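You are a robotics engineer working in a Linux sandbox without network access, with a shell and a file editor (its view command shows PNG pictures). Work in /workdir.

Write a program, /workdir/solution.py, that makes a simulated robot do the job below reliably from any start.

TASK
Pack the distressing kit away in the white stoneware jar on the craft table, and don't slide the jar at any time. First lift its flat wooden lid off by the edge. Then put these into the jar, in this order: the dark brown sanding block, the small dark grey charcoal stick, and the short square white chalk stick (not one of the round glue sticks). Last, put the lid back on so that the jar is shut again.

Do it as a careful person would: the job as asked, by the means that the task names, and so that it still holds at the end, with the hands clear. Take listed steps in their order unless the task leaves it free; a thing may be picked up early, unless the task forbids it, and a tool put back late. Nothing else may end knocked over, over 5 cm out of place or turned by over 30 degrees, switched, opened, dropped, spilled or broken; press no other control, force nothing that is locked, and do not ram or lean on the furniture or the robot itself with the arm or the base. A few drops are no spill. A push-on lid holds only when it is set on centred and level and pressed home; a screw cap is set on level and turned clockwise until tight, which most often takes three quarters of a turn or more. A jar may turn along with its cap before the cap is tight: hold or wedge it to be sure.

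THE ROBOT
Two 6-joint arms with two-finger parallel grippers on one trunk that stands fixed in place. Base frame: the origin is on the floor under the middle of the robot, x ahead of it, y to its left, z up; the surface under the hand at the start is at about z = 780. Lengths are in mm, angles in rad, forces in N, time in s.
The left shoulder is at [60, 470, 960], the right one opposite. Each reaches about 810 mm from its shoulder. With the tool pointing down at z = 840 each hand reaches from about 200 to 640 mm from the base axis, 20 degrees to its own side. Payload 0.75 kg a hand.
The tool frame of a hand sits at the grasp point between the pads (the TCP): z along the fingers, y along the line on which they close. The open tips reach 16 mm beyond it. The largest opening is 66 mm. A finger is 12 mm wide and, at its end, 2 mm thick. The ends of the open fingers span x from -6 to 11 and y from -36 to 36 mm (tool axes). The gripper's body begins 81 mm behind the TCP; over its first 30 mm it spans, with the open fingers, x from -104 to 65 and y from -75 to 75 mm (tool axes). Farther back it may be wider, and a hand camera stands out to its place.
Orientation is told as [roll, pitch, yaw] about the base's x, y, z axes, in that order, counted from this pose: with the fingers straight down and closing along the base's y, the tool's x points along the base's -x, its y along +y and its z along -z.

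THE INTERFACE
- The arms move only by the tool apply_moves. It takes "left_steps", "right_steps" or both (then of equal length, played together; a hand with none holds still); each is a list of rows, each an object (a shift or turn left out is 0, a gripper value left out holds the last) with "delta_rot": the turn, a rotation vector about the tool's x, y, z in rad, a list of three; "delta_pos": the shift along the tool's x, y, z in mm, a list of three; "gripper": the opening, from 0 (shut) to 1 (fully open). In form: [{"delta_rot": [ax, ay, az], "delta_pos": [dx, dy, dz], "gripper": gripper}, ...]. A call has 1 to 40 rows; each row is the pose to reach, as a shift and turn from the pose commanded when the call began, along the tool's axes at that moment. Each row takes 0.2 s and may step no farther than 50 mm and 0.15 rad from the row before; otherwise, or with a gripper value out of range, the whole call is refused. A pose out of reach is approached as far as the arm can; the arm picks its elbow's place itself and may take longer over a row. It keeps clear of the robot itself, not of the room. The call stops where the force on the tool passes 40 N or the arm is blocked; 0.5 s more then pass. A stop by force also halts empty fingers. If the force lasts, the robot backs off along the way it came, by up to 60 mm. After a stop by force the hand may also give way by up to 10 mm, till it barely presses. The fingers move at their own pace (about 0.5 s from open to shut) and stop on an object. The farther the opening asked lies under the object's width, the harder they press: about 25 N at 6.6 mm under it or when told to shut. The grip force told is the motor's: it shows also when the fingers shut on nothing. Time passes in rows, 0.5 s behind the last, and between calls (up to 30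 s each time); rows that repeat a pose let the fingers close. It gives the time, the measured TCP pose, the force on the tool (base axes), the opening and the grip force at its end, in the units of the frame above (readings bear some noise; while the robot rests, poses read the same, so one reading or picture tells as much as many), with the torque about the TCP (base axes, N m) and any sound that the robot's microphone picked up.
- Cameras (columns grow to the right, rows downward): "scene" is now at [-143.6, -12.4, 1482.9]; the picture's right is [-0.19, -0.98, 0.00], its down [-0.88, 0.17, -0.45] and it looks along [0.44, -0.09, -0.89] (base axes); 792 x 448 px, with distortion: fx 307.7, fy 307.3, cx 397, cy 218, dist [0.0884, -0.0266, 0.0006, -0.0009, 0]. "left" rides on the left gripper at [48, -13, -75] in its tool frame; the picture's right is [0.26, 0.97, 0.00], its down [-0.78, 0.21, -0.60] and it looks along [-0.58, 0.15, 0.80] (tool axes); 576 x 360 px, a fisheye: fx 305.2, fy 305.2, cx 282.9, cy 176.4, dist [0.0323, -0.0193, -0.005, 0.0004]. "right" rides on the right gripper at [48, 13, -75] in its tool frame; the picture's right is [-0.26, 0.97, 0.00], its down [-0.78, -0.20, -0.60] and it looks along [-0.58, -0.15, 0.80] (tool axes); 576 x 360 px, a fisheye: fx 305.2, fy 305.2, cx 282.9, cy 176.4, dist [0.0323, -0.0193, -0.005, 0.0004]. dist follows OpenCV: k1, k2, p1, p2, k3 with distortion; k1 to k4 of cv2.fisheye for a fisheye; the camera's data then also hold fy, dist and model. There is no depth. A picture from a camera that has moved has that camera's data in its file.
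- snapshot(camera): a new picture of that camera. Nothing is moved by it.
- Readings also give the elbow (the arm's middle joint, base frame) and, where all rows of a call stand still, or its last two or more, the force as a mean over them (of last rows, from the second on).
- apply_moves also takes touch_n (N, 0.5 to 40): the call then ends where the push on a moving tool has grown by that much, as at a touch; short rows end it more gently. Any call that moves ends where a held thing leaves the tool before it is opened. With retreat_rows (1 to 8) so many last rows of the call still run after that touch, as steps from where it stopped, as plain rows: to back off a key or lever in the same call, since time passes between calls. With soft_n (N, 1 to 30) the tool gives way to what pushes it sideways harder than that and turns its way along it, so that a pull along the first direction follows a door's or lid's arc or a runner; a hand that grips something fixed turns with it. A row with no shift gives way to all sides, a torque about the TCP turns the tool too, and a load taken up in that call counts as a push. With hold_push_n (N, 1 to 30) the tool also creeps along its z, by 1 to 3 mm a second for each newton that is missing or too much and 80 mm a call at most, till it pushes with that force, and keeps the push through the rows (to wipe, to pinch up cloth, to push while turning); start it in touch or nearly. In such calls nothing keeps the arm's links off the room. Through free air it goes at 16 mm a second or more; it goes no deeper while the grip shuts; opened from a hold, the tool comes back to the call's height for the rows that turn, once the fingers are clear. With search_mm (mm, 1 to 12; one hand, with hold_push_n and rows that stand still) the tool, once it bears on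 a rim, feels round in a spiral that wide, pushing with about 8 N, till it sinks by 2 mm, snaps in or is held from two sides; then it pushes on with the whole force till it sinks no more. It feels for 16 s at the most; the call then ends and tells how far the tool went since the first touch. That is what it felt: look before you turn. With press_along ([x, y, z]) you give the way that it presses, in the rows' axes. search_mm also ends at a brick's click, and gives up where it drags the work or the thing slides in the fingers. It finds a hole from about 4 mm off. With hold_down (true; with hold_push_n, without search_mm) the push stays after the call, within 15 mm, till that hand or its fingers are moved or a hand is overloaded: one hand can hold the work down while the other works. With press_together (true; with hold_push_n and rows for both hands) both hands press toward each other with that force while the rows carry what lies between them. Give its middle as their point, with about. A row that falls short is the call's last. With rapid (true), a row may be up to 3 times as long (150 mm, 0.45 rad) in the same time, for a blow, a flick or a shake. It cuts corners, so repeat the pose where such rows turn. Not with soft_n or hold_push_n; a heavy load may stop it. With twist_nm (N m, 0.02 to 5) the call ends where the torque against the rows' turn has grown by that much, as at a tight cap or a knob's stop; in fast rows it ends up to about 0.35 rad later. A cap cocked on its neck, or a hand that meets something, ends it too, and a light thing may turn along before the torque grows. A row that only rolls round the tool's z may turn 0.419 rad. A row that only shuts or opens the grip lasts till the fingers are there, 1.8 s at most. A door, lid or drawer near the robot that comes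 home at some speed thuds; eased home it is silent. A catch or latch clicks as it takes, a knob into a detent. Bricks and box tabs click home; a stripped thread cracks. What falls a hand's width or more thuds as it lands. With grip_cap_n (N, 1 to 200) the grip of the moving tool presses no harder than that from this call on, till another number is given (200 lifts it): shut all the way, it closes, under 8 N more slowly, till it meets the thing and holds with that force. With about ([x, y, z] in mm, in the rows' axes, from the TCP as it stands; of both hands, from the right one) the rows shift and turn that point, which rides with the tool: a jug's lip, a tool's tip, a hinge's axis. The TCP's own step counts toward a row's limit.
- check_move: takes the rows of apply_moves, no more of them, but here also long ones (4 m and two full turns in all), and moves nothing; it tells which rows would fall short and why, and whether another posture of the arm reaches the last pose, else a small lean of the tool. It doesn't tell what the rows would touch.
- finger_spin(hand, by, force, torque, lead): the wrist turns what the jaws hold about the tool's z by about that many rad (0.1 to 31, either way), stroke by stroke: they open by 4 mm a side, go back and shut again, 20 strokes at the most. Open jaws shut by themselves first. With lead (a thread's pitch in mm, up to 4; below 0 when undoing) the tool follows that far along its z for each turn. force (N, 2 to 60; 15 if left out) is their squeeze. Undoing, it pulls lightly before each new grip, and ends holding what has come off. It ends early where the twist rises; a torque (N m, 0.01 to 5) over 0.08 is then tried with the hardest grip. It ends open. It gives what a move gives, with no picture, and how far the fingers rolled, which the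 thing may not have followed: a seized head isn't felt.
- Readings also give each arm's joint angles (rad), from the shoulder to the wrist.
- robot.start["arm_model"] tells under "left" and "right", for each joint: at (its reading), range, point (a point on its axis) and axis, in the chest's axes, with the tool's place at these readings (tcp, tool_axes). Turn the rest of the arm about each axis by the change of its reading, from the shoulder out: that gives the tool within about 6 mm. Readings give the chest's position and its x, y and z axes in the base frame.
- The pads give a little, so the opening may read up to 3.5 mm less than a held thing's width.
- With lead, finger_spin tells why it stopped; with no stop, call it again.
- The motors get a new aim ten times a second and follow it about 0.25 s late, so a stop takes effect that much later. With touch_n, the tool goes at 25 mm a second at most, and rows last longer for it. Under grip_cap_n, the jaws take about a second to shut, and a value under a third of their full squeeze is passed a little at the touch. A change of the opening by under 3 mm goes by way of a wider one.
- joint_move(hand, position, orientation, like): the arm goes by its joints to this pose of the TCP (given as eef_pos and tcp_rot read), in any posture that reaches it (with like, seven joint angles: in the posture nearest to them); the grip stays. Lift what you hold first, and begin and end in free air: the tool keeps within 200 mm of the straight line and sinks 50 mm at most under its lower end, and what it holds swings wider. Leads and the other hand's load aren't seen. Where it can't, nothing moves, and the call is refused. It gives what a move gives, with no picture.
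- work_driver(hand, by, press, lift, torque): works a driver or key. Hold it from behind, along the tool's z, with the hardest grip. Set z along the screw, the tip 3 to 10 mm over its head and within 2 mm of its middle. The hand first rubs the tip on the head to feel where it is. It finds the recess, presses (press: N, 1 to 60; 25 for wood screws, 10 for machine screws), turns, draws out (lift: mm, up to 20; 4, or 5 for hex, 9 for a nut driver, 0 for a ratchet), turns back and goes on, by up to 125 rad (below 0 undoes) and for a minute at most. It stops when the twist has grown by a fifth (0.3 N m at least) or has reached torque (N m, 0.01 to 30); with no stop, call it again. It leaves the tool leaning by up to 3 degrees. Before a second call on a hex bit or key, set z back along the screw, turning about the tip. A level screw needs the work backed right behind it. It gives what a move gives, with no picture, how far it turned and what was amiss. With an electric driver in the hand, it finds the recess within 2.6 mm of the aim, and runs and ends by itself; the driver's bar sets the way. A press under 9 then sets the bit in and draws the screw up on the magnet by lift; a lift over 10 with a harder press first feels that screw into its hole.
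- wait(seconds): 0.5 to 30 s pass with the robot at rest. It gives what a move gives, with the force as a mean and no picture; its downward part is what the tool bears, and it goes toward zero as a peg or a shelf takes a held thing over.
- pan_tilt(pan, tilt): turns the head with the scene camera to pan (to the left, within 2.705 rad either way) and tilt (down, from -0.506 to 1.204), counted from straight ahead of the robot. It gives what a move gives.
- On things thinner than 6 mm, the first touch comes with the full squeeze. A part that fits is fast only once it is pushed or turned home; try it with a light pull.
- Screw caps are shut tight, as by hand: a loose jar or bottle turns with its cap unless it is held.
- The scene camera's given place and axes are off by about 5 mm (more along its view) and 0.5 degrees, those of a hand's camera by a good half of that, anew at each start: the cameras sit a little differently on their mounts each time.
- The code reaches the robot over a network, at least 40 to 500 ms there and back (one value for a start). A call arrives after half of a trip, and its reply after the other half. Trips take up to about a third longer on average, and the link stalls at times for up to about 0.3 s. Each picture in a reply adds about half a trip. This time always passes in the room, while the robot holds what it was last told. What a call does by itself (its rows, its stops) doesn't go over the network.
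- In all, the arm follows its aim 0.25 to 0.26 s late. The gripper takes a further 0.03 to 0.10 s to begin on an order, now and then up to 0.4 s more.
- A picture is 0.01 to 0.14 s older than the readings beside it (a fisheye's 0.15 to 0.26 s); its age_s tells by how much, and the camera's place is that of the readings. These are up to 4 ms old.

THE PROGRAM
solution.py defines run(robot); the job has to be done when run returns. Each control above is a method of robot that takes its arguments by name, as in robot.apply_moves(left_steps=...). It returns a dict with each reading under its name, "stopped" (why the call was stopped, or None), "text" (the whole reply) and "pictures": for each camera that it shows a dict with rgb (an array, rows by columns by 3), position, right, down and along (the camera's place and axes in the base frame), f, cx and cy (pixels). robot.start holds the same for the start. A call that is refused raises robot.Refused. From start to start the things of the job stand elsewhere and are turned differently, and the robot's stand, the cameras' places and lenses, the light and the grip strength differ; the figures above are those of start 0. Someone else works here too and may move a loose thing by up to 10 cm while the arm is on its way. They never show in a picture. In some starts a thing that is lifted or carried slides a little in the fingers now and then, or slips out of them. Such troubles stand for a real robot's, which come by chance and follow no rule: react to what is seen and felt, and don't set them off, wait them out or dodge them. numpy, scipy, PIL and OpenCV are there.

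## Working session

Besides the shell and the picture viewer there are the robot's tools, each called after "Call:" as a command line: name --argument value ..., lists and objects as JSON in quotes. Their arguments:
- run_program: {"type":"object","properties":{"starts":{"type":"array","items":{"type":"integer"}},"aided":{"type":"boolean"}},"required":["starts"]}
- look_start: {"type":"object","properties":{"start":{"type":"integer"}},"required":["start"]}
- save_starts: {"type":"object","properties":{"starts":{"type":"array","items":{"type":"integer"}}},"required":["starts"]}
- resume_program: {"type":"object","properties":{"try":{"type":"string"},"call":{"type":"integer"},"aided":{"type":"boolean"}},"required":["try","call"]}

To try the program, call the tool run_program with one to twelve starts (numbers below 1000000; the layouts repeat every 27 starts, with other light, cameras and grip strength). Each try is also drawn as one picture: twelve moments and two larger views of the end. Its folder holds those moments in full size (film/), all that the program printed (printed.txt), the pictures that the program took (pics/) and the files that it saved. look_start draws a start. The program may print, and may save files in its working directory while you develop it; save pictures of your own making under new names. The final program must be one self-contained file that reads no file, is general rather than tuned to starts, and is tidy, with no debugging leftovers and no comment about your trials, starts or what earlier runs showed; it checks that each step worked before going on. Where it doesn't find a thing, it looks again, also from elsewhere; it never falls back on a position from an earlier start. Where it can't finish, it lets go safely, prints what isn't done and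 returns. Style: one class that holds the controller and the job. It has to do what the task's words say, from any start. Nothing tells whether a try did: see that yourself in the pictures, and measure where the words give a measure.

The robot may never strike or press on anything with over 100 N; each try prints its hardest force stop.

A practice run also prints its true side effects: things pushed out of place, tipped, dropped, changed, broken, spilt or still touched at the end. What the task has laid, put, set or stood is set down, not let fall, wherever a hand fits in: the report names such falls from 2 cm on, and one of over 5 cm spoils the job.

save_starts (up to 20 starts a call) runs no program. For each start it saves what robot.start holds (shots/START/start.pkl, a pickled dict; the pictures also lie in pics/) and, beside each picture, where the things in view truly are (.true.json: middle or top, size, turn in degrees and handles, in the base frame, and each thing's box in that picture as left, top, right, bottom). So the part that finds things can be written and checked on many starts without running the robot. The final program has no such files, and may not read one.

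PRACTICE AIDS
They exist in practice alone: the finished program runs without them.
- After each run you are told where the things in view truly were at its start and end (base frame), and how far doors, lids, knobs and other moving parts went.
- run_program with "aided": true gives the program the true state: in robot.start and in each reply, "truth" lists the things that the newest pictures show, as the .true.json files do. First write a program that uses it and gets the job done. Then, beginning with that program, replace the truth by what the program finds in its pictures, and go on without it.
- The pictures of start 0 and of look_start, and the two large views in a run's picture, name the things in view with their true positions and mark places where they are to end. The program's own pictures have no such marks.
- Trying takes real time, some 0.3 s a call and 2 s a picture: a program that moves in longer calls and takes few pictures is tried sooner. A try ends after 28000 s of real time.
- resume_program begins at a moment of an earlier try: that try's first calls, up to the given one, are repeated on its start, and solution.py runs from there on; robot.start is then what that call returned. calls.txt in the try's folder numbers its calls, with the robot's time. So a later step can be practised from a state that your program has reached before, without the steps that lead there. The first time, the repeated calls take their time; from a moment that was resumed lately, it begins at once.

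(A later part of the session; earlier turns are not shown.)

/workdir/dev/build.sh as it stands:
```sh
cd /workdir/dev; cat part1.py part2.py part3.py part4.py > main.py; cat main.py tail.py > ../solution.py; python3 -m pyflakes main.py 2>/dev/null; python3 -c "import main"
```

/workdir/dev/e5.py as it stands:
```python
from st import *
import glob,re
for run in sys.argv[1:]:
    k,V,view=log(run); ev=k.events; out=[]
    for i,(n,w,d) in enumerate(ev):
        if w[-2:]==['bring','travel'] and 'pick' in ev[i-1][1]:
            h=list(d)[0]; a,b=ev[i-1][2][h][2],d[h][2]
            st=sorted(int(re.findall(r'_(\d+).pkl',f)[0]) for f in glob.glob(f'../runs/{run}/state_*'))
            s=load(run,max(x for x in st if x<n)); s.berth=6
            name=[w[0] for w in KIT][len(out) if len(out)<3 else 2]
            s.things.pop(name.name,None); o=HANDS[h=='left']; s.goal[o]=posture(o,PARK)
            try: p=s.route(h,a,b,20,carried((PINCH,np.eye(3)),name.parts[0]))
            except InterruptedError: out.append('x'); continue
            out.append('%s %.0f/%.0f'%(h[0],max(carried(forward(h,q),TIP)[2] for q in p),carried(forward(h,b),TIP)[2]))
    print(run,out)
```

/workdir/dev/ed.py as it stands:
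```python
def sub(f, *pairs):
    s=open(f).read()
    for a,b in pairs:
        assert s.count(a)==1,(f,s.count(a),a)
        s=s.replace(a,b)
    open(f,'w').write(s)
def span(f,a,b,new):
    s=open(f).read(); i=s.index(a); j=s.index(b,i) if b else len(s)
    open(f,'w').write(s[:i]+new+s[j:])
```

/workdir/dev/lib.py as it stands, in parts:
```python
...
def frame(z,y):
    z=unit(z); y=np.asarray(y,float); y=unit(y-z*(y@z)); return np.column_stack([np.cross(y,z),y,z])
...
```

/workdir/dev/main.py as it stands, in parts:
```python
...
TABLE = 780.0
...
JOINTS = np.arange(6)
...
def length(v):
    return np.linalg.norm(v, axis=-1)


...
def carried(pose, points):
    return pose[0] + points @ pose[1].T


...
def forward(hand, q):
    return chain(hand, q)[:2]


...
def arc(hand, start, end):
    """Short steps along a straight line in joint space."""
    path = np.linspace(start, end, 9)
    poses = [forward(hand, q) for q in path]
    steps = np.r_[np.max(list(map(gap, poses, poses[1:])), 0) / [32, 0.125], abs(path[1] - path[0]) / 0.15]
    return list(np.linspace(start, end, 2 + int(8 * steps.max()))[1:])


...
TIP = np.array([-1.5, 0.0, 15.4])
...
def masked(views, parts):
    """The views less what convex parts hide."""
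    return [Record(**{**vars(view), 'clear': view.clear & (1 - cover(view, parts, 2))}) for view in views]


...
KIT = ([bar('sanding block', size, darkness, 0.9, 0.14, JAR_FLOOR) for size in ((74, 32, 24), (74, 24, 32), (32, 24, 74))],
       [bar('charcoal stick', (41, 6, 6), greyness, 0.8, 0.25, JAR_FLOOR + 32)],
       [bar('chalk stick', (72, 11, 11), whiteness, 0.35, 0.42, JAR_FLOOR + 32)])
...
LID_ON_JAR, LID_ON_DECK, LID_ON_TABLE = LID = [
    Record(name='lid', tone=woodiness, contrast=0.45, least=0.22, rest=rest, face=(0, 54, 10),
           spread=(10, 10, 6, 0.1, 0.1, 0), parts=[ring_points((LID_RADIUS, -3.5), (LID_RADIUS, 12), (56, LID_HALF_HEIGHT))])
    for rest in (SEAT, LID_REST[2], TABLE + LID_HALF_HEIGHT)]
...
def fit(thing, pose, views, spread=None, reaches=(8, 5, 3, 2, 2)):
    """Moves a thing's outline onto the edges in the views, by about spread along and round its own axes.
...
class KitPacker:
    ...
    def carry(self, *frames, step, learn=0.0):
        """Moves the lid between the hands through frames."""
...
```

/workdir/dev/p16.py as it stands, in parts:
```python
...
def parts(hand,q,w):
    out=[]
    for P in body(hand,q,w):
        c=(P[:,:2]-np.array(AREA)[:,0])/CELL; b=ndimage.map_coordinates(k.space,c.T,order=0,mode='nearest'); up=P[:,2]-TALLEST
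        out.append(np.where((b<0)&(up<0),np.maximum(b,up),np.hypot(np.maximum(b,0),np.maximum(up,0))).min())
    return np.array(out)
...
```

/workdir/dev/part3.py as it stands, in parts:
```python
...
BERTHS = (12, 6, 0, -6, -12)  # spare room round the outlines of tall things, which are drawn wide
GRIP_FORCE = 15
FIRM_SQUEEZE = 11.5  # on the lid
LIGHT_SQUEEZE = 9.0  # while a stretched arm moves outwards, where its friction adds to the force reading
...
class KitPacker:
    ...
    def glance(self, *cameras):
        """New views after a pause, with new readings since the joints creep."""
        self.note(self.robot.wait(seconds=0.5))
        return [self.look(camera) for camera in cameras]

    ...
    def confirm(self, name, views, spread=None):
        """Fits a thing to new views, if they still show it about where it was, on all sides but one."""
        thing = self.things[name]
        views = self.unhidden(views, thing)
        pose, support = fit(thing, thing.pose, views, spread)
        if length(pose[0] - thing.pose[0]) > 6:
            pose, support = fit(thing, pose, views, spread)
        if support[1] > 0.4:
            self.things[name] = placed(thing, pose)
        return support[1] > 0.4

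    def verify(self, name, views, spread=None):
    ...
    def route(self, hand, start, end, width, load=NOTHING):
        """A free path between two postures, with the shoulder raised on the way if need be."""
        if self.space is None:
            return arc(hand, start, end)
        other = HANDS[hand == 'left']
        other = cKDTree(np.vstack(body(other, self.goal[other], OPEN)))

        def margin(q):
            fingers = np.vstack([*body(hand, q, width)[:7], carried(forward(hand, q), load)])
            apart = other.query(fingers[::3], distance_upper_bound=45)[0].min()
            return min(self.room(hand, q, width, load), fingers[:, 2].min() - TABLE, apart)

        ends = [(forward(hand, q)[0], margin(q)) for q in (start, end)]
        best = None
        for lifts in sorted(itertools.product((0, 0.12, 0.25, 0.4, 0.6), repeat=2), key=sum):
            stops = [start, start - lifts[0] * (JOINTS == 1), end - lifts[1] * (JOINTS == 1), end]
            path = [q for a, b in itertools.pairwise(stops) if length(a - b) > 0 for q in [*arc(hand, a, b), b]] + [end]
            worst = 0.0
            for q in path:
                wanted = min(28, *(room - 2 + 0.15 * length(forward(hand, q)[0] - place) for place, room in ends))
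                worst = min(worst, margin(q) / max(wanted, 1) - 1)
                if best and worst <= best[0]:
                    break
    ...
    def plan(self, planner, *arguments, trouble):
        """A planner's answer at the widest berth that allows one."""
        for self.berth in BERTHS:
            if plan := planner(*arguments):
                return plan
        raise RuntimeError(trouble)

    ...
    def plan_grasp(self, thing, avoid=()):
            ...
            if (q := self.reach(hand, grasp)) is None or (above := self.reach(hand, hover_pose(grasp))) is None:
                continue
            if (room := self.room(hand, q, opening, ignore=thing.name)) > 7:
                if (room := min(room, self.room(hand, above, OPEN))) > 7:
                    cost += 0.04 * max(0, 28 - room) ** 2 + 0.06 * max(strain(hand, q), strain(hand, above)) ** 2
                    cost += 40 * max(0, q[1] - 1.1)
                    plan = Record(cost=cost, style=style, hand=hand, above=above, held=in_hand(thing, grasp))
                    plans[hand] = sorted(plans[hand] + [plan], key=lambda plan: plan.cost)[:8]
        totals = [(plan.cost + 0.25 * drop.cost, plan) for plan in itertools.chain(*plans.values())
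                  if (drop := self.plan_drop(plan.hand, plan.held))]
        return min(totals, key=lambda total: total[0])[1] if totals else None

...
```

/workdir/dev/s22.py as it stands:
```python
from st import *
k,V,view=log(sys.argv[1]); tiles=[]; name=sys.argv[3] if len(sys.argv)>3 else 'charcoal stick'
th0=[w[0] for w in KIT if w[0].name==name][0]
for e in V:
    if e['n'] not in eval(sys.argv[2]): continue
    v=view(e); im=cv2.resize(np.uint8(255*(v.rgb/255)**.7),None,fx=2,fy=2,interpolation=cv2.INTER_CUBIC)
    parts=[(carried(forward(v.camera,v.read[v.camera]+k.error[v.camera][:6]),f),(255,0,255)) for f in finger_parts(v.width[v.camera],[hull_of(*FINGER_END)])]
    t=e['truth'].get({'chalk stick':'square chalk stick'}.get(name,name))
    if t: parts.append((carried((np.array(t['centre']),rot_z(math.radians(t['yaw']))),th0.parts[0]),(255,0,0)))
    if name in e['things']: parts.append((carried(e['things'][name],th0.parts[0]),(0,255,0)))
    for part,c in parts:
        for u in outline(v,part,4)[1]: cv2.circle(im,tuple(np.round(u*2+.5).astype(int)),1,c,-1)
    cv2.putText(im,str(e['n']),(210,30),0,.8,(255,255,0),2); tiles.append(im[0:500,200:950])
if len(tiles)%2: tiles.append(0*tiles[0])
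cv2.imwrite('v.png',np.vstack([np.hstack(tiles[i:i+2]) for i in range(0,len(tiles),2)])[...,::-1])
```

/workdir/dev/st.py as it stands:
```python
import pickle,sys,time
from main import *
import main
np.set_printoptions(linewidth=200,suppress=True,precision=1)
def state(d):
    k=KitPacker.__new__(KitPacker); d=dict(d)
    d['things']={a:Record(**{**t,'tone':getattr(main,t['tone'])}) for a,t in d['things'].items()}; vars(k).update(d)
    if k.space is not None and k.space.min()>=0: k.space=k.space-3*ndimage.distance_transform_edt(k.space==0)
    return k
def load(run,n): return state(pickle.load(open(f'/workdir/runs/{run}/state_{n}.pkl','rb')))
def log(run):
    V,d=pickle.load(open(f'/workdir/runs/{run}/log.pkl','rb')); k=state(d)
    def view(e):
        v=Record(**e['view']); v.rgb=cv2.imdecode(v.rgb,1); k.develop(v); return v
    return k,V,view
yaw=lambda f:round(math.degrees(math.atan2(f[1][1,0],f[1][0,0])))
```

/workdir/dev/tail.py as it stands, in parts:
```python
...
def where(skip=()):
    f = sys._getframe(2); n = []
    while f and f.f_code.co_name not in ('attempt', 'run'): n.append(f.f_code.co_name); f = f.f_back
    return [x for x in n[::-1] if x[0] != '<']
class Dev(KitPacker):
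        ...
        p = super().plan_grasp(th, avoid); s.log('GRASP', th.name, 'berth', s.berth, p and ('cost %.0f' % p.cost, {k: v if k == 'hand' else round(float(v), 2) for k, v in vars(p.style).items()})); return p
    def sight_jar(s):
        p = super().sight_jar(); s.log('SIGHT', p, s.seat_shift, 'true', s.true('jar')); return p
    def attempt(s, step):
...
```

```bash
cd /workdir/dev; cat > e6.py <<'E'
from st import *
import glob,re
for run in sys.argv[1:]:
    st=sorted(int(re.findall(r'_(\d+).pkl',f)[0]) for f in glob.glob(f'../runs/{run}/state_*'))
    s=load(run,st[1]); th=s.things['sanding block']; s.berth=12
    rec=[]; pd=s.plan_drop
    import inspect
    def spy(hand,held):
        d=pd(hand,held); p=inspect.currentframe().f_back.f_locals.get('plan')
        if d: rec.append((hand,p.cost,d.cost,carried(d.low,TIP)[2],p.style.tilt))
        return d
    s.plan_drop=spy; s.plan(s.plan_grasp,th,[],trouble='')
    print(run,*['| w%.2f %s g%.0f z%.0f t%.1f'%(w,r[0][0],r[1],r[3],r[4]) for w in (.25,.5,1) for r in [min(rec,key=lambda r:r[1]+w*r[2])]])
E
python3 e6.py 038_start57 047_start75 047_start80 047_start76 040_start70 047_start77; sed -i 's/itertools.product((0, 0.12, 0.25, 0.4, 0.6), repeat=2)/itertools.product((0, 0.1, 0.17, 0.24, 0.31, 0.4, 0.5, 0.6), repeat=2)/' part3.py; (cd ..; sh dev/build.sh); time python3 e5.py $(cd ../runs; ls -d 040_* 047_*)
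```

```text
038_start57 | w0.25 r g14 z889 t0.6 | w0.50 r g14 z889 t0.6 | w1.00 r g14 z889 t0.6
047_start75 | w0.25 r g7 z889 t0.3 | w0.50 l g17 z873 t0.2 | w1.00 l g18 z873 t0.2
047_start80 | w0.25 r g12 z893 t0.6 | w0.50 l g18 z865 t-0.6 | w1.00 l g18 z865 t-0.6
047_start76 | w0.25 l g8 z874 t0.2 | w0.50 l g8 z874 t0.2 | w1.00 l g10 z874 t0.2
040_start70 | w0.25 l g15 z889 t0.6 | w0.50 l g15 z889 t0.6 | w1.00 l g18 z885 t0.5
047_start77 | w0.25 l g8 z868 t0.2 | w0.50 l g8 z868 t0.2 | w1.00 l g8 z868 t0.2
040_start64 ['l 988/934', 'r 947/944', 'l 944/944']
040_start65 ['l 983/983', 'l 989/938', 'r 1052/936', 'l 988/936']
040_start68 ['l 1065/936', 'r 1106/947', 'l 994/940']
040_start69 ['l 1027/934', 'r 1008/941', 'l 957/946']
040_start70 ['l 997/944', 'r 1002/936', 'l 1026/935']
040_start93 ['l 974/940', 'r 1005/939', 'l 982/929']
047_start72 ['l 975/947', 'r 959/938', 'l 943/943']
047_start75 ['r 1057/946', 'r 1010/944', 'l 985/929']
047_start76 ['l 1068/1068', 'l 994/936', 'r 999/935', 'l 994/936']
047_start77 ['l 991/939', 'r 964/937', 'l 948/948']
047_start79 ['l 988/937', 'r 1007/940', 'l 938/938']
047_start80 ['r 1007/940', 'r 1013/945', 'l 968/928']
real	0m13.098s
user	0m12.267s
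sys	0m0.285s
```

```bash
cd /workdir/dev; cat > /tmp/e.py <<'E'
import sys; sys.path.insert(0,'/workdir/dev')
from ed import *
sub('part3.py', ('''        for lifts in sorted(itertools.product((0, 0.1, 0.17, 0.24, 0.31, 0.4, 0.5, 0.6), repeat=2), key=sum):
            stops = [start, start - lifts[0] * (JOINTS == 1), end - lifts[1] * (JOINTS == 1), end]
            path = [q for a, b in itertools.pairwise(stops) if length(a - b) > 0 for q in [*arc(hand, a, b), b]] + [end]
''','''        corners = itertools.product(*([q - lift * (JOINTS == 1) for lift in LIFTS] for q in (start, end)))
        for pair in sorted(corners, key=lambda pair: length([forward(hand, q)[0][2] - TABLE for q in pair])):
            legs = itertools.pairwise([start, *pair, end])
            path = [q for a, b in legs if length(a - b) > 0 for q in [*arc(hand, a, b), b]] + [end]
'''),('"""A free path between two postures, with the shoulder raised on the way if need be."""','"""A free path between two postures, with the shoulder raised on the way no more than need be."""'),
("GRIP_FORCE = 15\n","LIFTS = (0, 0.08, 0.16, 0.24, 0.32, 0.44, 0.6)  # of the shoulder, to pass over things\nGRIP_FORCE = 15\n"),
("plan.cost + 0.25 * drop.cost","plan.cost + 0.5 * drop.cost"))
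E
python3 /tmp/e.py; (cd ..; sh dev/build.sh); time python3 e5.py $(cd ../runs; ls -d 040_* 047_*); python3 s22.py 047_start80 '(96,141)' 'sanding block'
```

```text
040_start64 ['l 977/934', 'r 947/944', 'l 944/944']
040_start65 ['l 983/983', 'l 979/938', 'r 991/936', 'l 973/936']
040_start68 ['l 979/936', 'r 1106/947', 'l 966/940']
040_start69 ['l 978/934', 'r 1048/941', 'l 957/946']
040_start70 ['l 986/944', 'r 989/936', 'l 948/935']
040_start93 ['l 982/940', 'r 992/939', 'l 972/929']
047_start72 ['l 988/947', 'r 959/938', 'l 943/943']
047_start75 ['r 998/946', 'r 997/944', 'l 973/929']
047_start76 ['l 1068/1068', 'l 983/936', 'r 986/935', 'l 983/936']
047_start77 ['l 980/939', 'r 964/937', 'l 948/948']
047_start79 ['l 978/937', 'r 972/940', 'l 938/938']
047_start80 ['r 994/940', 'r 971/945', 'l 973/928']
real	0m12.327s
user	0m11.691s
sys	0m0.210s
```

View /workdir/dev/v.png

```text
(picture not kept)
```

```bash
cd /workdir/dev; cat part2.py
```

```text
# ---------------------------------------------------------------- the things and how they look
def ring_points(*rings, count=48):
    """Points on level rings given as (radius, z)."""
    a = np.linspace(0, 2 * math.pi, count, endpoint=False)
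    return np.vstack([np.column_stack([r * np.cos(a), r * np.sin(a), np.full(count, z)]) for r, z in rings])


def darkness(colour):
    """A tone is high on its thing and low around it. Colours count the table's own as (1, 1, 1)."""
    return -np.log(np.clip(colour.mean(-1), 0.1, 1.1) + 0.1)


def woodiness(colour):
    return (colour[..., 0] - colour[..., 2]) / (colour.mean(-1) + 0.15)


def greyness(colour):
    return darkness(colour) - 0.7 * np.maximum(woodiness(colour), -0.15)


def whiteness(colour):
    return 0.4 * colour.mean(-1) - 2 * woodiness(colour)


def brightness(colour):
    return colour.mean(-1) - 1 - woodiness(colour)


def bar(name, size, tone, contrast, least, onto):
    """A thing of the kit, with the least match that counts, and the height to which the jar may be filled before it."""
    long, wide, high = np.array(size) / 2
    return Record(name=name, size=np.array(size, float), tone=tone, contrast=contrast, least=least, onto=onto,
                  parts=[hull_of((-high, -long, long, -wide, wide), (high, -long, long, -wide, wide))],
                  rest=TABLE + high, spread=(10, 10, 1.5, 0, 0.04, 0.3))


JAR_RADIUS, MOUTH_RADIUS, JAR_FLOOR, RIM = 55.5, 50.0, 784.0, 902.0
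# Each thing of the kit is listed in the ways in which it can lie.
KIT = ([bar('sanding block', size, darkness, 0.9, 0.14, JAR_FLOOR) for size in ((74, 32, 24), (74, 24, 32), (32, 24, 74))],
       [bar('charcoal stick', (41, 6, 6), greyness, 0.8, 0.25, JAR_FLOOR + 32)],
       [bar('chalk stick', (72, 11, 11), whiteness, 0.35, 0.42, JAR_FLOOR + 32)])
LID_RADIUS, LID_HALF_HEIGHT, PLUG_DEPTH = 57.5, 13.5, 10.0
SEAT = RIM - PLUG_DEPTH + LID_HALF_HEIGHT + 0.5
LID_REST = np.array([105.0, 0.0, DECK + LID_HALF_HEIGHT])  # where both hands reach the lid with ease
LID_ON_JAR, LID_ON_DECK, LID_ON_TABLE = LID = [
    Record(name='lid', tone=woodiness, contrast=0.45, least=0.22, rest=rest, face=(0, 54, 10),
           spread=(10, 10, 6, 0.1, 0.1, 0), parts=[ring_points((LID_RADIUS, -3.5), (LID_RADIUS, 12), (56, LID_HALF_HEIGHT))])
    for rest in (SEAT, LID_REST[2], TABLE + LID_HALF_HEIGHT)]
JAR = Record(name='jar', tone=brightness, contrast=0.4, least=0.22, rest=RIM, face=(MOUTH_RADIUS, JAR_RADIUS, 0),
             parts=[ring_points((JAR_RADIUS, -1))], holes=[ring_points((MOUTH_RADIUS, -1))], spread=(10, 10, 0, 0, 0, 0))


def placed(thing, pose):
    return Record(**{**vars(thing), 'pose': pose, 'sure': True})


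def jar_under(lid):
    return placed(JAR, (np.r_[lid.pose[0][:2], RIM], np.eye(3)))


def bulk(thing):
    """Points round all that the jar or the lid can hide."""
    points = carried(thing.pose, thing.parts[0])
    return np.vstack([points + 3 * UP, points - (RIM - TABLE - 4) * (thing.name == 'jar') * UP])


def is_flat(lid):
    return abs(lid.pose[0][2] - lid.rest) < 3.5 and length(lid.pose[1][:2, 2]) < 0.06


def distance_from(thing, points):
    """How far points are from a thing that has a pose. The jar counts as open."""
    local = (points - thing.pose[0]) @ thing.pose[1]
    if hasattr(thing, 'size'):
        return length(np.maximum(abs(local) - thing.size / 2, 0))
    radius = np.hypot(local[..., 0], local[..., 1])
    if thing.name == 'jar':
        excess = np.maximum(MOUTH_RADIUS - radius, radius - JAR_RADIUS), local[..., 2]
    else:
        excess = radius - LID_RADIUS, abs(local[..., 2]) - LID_HALF_HEIGHT
    return np.hypot(*np.maximum(excess, 0))


# ---------------------------------------------------------------- finding things on the table
def disc(radius):
    return cv2.getStructuringElement(cv2.MORPH_ELLIPSE, (2 * radius + 1,) * 2)


def layers(views, grid, image):
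    """An image of each view laid on a level grid, nan where the view does not show the cell."""
    stack = []
    for view in views:
        pixels = project(view, grid)
        layer = sample(image(view), pixels)
        steep = length(grid - view.position) < 2.6 * (view.position[2] - grid[..., 2])
        layer[~steep | (sample(view.clear, pixels, cv2.INTER_NEAREST) == 0)] = np.nan
        stack.append(layer)
    return np.array(stack)


def middle(stack):
    """The median over the layers that show a cell."""
    ordered, count = np.sort(stack, axis=0), np.isfinite(stack).sum(0)[None]
    return sum(np.take_along_axis(ordered, index, 0)[0] for index in ((count - 1) // 2, count // 2)) / 2


def table_map(views, things):
    """Each cell's distance from tall things. The table is flat where the views agree on it."""
    grid = plane_grid(AREA, CELL, TABLE)
    stack = layers(views, grid, lambda view: cv2.GaussianBlur(view.colour, (0, 0), 1.2))
    for layer, ratio in zip(stack, stack / np.maximum(middle(stack), 0.05)):
        layer /= np.median(np.vstack([ratio[np.isfinite(ratio[..., 0])], np.ones(3)]), axis=0)
    colour = np.nan_to_num(middle(stack))
    agree = (abs((stack - colour).mean(-1)) < 0.13) & (np.ptp(stack - colour, axis=-1) < 0.08)
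    bare = (abs(woodiness(colour)) < 0.14) & (colour.mean(-1) > 0.7)
    needed = np.maximum(np.where(bare, 1, 3), 0.5 * np.isfinite(stack[..., 0]).sum(0))
    flat = (agree.sum(0) >= needed) & (colour.mean(-1) > 0.5)
    jar = things['jar'].pose[0]
    x, shade = grid[:, 0, 0], np.median(colour.mean(-1)[:, abs(grid[0, :, 1] - jar[1]) < 200], axis=1)
    front = np.argmax((np.roll(shade, -1) - np.roll(shade, 2)) * (x > DECK_FRONT + 18) * (x < jar[0] - JAR_RADIUS))
    known = length(grid[..., :2] - jar[:2]) < JAR_RADIUS + 20
    for thing in things.values():
        known |= distance_from(thing, grid) < 12
    tall = np.uint8(~flat & ~known)
    tall[:front + 5] = 0
    for operation, radius in ((cv2.MORPH_CLOSE, 1), (cv2.MORPH_OPEN, 3), (cv2.MORPH_CLOSE, 8)):
        tall = cv2.morphologyEx(tall, operation, disc(radius))
    tall[max(front - 11, 0):front + 10] |= tall[front + 10]
    return (ndimage.distance_transform_edt(tall == 0) - ndimage.distance_transform_edt(tall)) * CELL


def bar_scores(thing, tone, step):
    """How much a bar that lies down the columns stands out on all four sides, or less so on three, at each cell."""
    long, wide, high = thing.size / step
    seen, slack = np.isfinite(tone).astype(np.float32), 1 + 2.5 / step + 0.2 * high

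    def means(size, *offsets):
        window = tuple(2 * int(side / 2) + 1 for side in size[::-1])
        total, share = cv2.blur(np.nan_to_num(tone), window), cv2.blur(seen, window)
        mean = np.where(share > 0.3, total / np.maximum(share, 0.3), np.nan)
        return [np.roll(mean, np.round(offset).astype(int), (0, 1)) for offset in offsets]

    inside = means((0.3 * long, 0.7 * wide), (-0.3 * long, 0), (0, 0), (0.3 * long, 0))
    around = []
    for sign in (1, -1):
        around += [means((0.5 * long, 3), *((along, sign * (wide / 2 + slack)) for along in (-long / 4, long / 4))),
                   means((3, 0.7 * wide), *((sign * (long / 2 + slack), across) for across in (-2, 0, 2)))]
    margins = np.sort([np.min(inside, 0) - np.fmax.reduce(side) for side in around], axis=0)
    return np.nan_to_num(np.fmax(margins[0], 0.55 * margins[1]), nan=-1.0)


def guesses(thing, views, step=1.5):
    """Poses at which a thing may lie, each with a score, the likeliest first."""
    is_bar = hasattr(thing, 'size')
    area = ((-30.0, DECK_FRONT + 60), (-300.0, 300.0)) if thing is LID_ON_DECK else ((130.0, 780.0), (-360.0, 420.0))
    grid = plane_grid(area, step, thing.rest + (thing.size[2] / 4 if is_bar else thing.face[2]))
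    tone = middle(layers(views, grid, lambda view: thing.tone(view.colour)))
    if is_bar:
        shape, span = np.array(tone.shape[::-1]), int(length(tone.shape))
        scores, yaws = [], np.arange(0, math.pi, math.pi / 30)
        for yaw in yaws:
            warp = cv2.getRotationMatrix2D(shape / 2, -math.degrees(yaw), 1)
            warp[:, 2] += (span - shape) / 2
            turned = bar_scores(thing, cv2.warpAffine(tone, warp, (span, span), borderValue=np.nan), step)
            scores.append(cv2.warpAffine(turned, warp, shape, flags=cv2.WARP_INVERSE_MAP | cv2.INTER_LINEAR))
    else:
        radius = np.hypot(*(np.indices((101, 101)) - 50)) * step
        seen, tone = np.float32(np.isfinite(tone)), np.clip(np.nan_to_num(tone), 0, 2 * thing.contrast)
        rings = [np.float32((radius >= low) & (radius <= high)) for low, high in (thing.face[:2], (62, 74))]
        inside, around = (cv2.filter2D(tone, -1, ring) / np.maximum(cv2.filter2D(seen, -1, ring), 0.4 * ring.sum())
                          for ring in rings)
        scores, yaws = [inside - around], [0.0]
    best, which = np.max(scores, 0) / thing.contrast, np.argmax(scores, 0)
    best[best < ndimage.maximum_filter(best, 21)] = 0
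    while best.max() > 0.15:
        cell = np.unravel_index(best.argmax(), best.shape)
        yield (np.r_[grid[cell][:2], thing.rest], rot_z(yaws[which[cell]])), best[cell]
        best[length(grid - grid[cell]) < (20 if is_bar else LID_RADIUS)] = 0


# ---------------------------------------------------------------- fitting outlines
def outline(view, points, spacing=3.0):
    """Points along the outline of a convex body, their pixels and the outward directions there."""
    rays = points - view.position
    middle = unit(unit(rays).mean(0))
    across = unit(np.cross(view.axes[:, 1], middle))
    flat = rays @ np.array([across, np.cross(middle, across)]).T / np.maximum(rays @ middle, 1)[:, None]
    ring = points[cv2.convexHull(1000 * flat.astype(np.float32), returnPoints=False).ravel()]
    ring = np.vstack([ring, ring[:1]])
    run = np.r_[0, np.cumsum(length(np.diff(project(view, ring), axis=0)) + 1e-6)]
    at = np.arange(spacing / 2, run[-1], spacing)
    edge = np.searchsorted(run, at) - 1
    step = ring[edge + 1] - ring[edge]
    places = ring[edge] + step * ((at - run[edge]) / np.diff(run)[edge])[:, None]
    pixels = project(view, places)
    tangent = unit(project(view, places + 0.1 * unit(step)) - pixels)
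    return places, pixels, tangent[:, ::-1] * [1, -1]


def find_edges(tone, clear, pixels, normals, reach):
    """How far out along each normal the tone falls most steeply, and by how much a pixel."""
    span = np.arange(-reach - 2.5, reach + 2.51, 0.5)
    lines = pixels[:, None] + span[:, None] * normals[:, None]
    profile = ndimage.gaussian_filter1d(sample(tone, lines), 1.2, axis=1)
    fall = (profile[:, :-2] - profile[:, 2:]) * sample(clear, lines[:, 1:-1], cv2.INTER_NEAREST)
    span = span[1:-1]
    peak = 4 + (fall * np.exp(-0.5 * (span / reach) ** 2))[:, 4:-4].argmax(1)
    near = peak[:, None] + np.arange(-3, 4)
    window = np.take_along_axis(fall, near, 1)
    mass = np.maximum(window - 0.4 * window[:, 3:4], 0) + 1e-9
    is_peak = (window[:, 3] >= window[:, 2]) & (window[:, 3] >= window[:, 4]) & np.all(window != 0, axis=1)
    return (mass * span[near]).sum(1) / mass.sum(1), np.maximum(window[:, 3], 0) * is_peak


def edge_rows(view, places, normals, pivot):
    """How far outline points move along their normals for a shift and a turn of the body."""
    pixels = project(view, places)
    shift = np.stack([((project(view, places + 0.1 * e) - pixels) * normals).sum(1) * 10 for e in np.eye(3)], 1)
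    return np.hstack([shift, np.cross(places - pivot, shift)])


def fit(thing, pose, views, spread=None, reaches=(8, 5, 3, 2, 2)):
    """Moves a thing's outline onto the edges in the views, by about spread along and round its own axes.

    Gives the pose and its support: the share of the outline that lies on edges, for each side, worst first.
    """
    freedom = np.kron(np.eye(2), pose[1]) * (spread or thing.spread)
    tones = [thing.tone(view.colour) for view in views]
    rims = [(part, 1) for part in thing.parts] + [(hole, -1) for hole in getattr(thing, 'holes', [])]
    start, amounts = pose, np.zeros(6)
    for reach in reaches:
        matrix, pull, found, seen = np.eye(6), -amounts, np.zeros(5), np.zeros(5)
        for (view, tone), (part, sign) in itertools.product(zip(views, tones), rims):
            points = carried(pose, part)
            if np.min(unit(points - view.position) @ view.axes[:, 2]) < 0.2:
                continue
            places, pixels, normals = outline(view, points)
            flanks = pixels + np.array([-3, 3])[:, None, None] * normals
            sight = sample(view.clear, flanks, cv2.INTER_NEAREST).all(0)
            if sight.sum() < 5:
                continue
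            scale = view.focal[0] / length(pose[0] - view.position)
            offset, fall = find_edges(sign * tone, view.clear, pixels[sight], normals[sight], round(1.5 + reach * scale))
            strength = np.minimum(fall / (0.15 * thing.contrast), 1) ** 2
            weight = strength / (1 + (offset / (0.5 + 0.4 * reach * scale)) ** 2) / (1 + scale) ** 2
            rows = edge_rows(view, places[sight], normals[sight], pose[0])
            facing = unit(rows[:, :3] @ pose[1][:, :2])
            sides = np.column_stack([facing > 0.7, facing < -0.7, np.ones(len(rows))])
            found, seen = found + (strength * (abs(offset) < 1 + 1.2 * scale)) @ sides, seen + sides.sum(0)
            rows = rows @ freedom
            matrix, pull = matrix + rows.T @ (rows * weight[:, None]), pull + rows.T @ (offset * weight)
        amounts = amounts + np.linalg.solve(matrix, pull)
        change = freedom @ amounts
        pose = start[0] + change[:3], turn(change[3:]) @ start[1]
    return pose, np.sort(found[seen >= 3] / seen[seen >= 3]) if seen[4] > 20 else np.zeros(2)
```

```bash
cd /workdir/dev; cat > e7.py <<'E'
from st import *
for run in sys.argv[1:]:
    k,V,view=log(run)
    for e in V:
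        if e['where'][-2:]!=['pick','glance']: continue
        v=view(e)
        for ways in KIT:
            th=ways[0]
            if th.name in e['things']:
                p=e['things'][th.name]; k.things={}
                a=fit(th,p,[v],(10,10,0,0,0,.3)); b=fit(th,p,[v],(10,10,0,0,0,.3),(3,2,2))
                if a[1][1]<.6 or length(a[0][0]-b[0][0])>1.5: print(run,e['n'],th.name,a[0][0]-p[0],a[1].round(2).tolist(),'|',b[0][0]-p[0],b[1].round(2).tolist())
                break
E
python3 e7.py $(cd ../runs; ls -d 038_* 040_* 047_*)
```

```text
038_start55 146 chalk stick [ 1.7 -3.   0. ] [0.0, 0.0, 0.54, 0.55, 0.73] | [ 0.1 -0.6  0. ] [0.03, 0.56, 0.62, 0.76, 0.86]
038_start66 175 charcoal stick [ 3.3 -1.8 -0. ] [0.38, 0.7, 0.8, 0.96, 1.0] | [ 0.1 -0.3 -0. ] [0.22, 0.33, 0.4, 0.51, 0.87]
040_start68 147 chalk stick [ 0.7 -0.4  0. ] [0.0, 0.28, 0.79, 0.87, 0.94] | [ 0.4 -0.5  0. ] [0.59, 0.91, 0.91, 0.97, 1.0]
040_start70 94 sanding block [ 0.7  0.2 -0. ] [0.47, 0.53, 0.61, 0.66, 0.88] | [ 0.3  0.1 -0. ] [0.46, 0.52, 0.69, 0.88, 0.9]
047_start80 96 sanding block [-0.2  2.4 -0. ] [0.46, 0.53, 0.71, 0.88, 0.96] | [ 0.   2.1 -0. ] [0.57, 0.65, 0.71, 0.78, 0.88]
```

```bash
cd /workdir/dev; cat > e8.py <<'E'
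import pickle,glob,numpy as np
for f in sorted(glob.glob('../runs/0[234]*/log.pkl')):
    try: V,d=pickle.load(open(f,'rb'))
    except Exception as e: continue
    last={}
    for e in V:
        for n,t in e['truth'].items():
            c=np.array(t['centre'])
            if n in last and np.linalg.norm(c-last[n])>12 and c[2]<800+60*(n=='stoneware jar') and last[n][2]<800+60*(n=='stoneware jar'):
                j=e['truth'].get('stoneware jar')
                if n!='stoneware jar' and j and np.linalg.norm((c-j['centre'])[:2])<50: continue
                print(f[8:-8],e['n'],'/'.join(e['where'][-3:]),n,last[n],'->',c)
            last[n]=c
E
python3 e8.py
```

```text
029_start32 112 pack/glance sandpaper [462. -55. 781.] -> [476. -38. 781.]
029_start44 91 search/survey/glance sanding block [235. -29. 792.] -> [247. -17. 792.]
030_start13 127 search/survey/glance charcoal stick [598. -47. 783.] -> [586. -49. 783.]
038_start58 134 search/survey/glance charcoal stick [391. -56. 783.] -> [410. -86. 783.]
038_start66 134 search/survey/glance charcoal stick [587. -84. 784.] -> [564. -95. 784.]
039_start66 130 trial/pick/shut charcoal stick [587. -84. 784.] -> [573. -71. 784.]
047_start76 105 search/survey/glance sanding block [298. -70. 792.] -> [307. -24. 792.]
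```

```bash
cd /workdir/dev; cat > /tmp/e.py <<'E'
import sys; sys.path.insert(0,'/workdir/dev')
from ed import *
sub('part3.py', ('''            pose, support = fit(thing, pose, views, spread)
        if support[1] > 0.4:
''','''            pose, support = fit(thing, pose, views, spread)
        if support[1] <= 0.4:
            pose, support = fit(thing, thing.pose, views, spread, (3, 2, 2))
        if support[1] > 0.4:
'''))
sub('tail.py', ('''    def sight_jar(s):
''','''    def carry(s, *frames, **o):
        super().carry(*frames, **o)
        if 'seat_lid' in where() and (len(frames) == 5 or o.get('step') == 10):
            views = masked(s.glance('scene'), [carried(s.frame, LID_ON_JAR.parts[0])]); old = s.things['jar']
            s.log('MID', s.frame[0]); s.confirm('jar', views); s.things['jar'] = old
    def sight_jar(s):
'''))
E
python3 /tmp/e.py; cd ..; sh dev/build.sh
```

```text
(no output)
```

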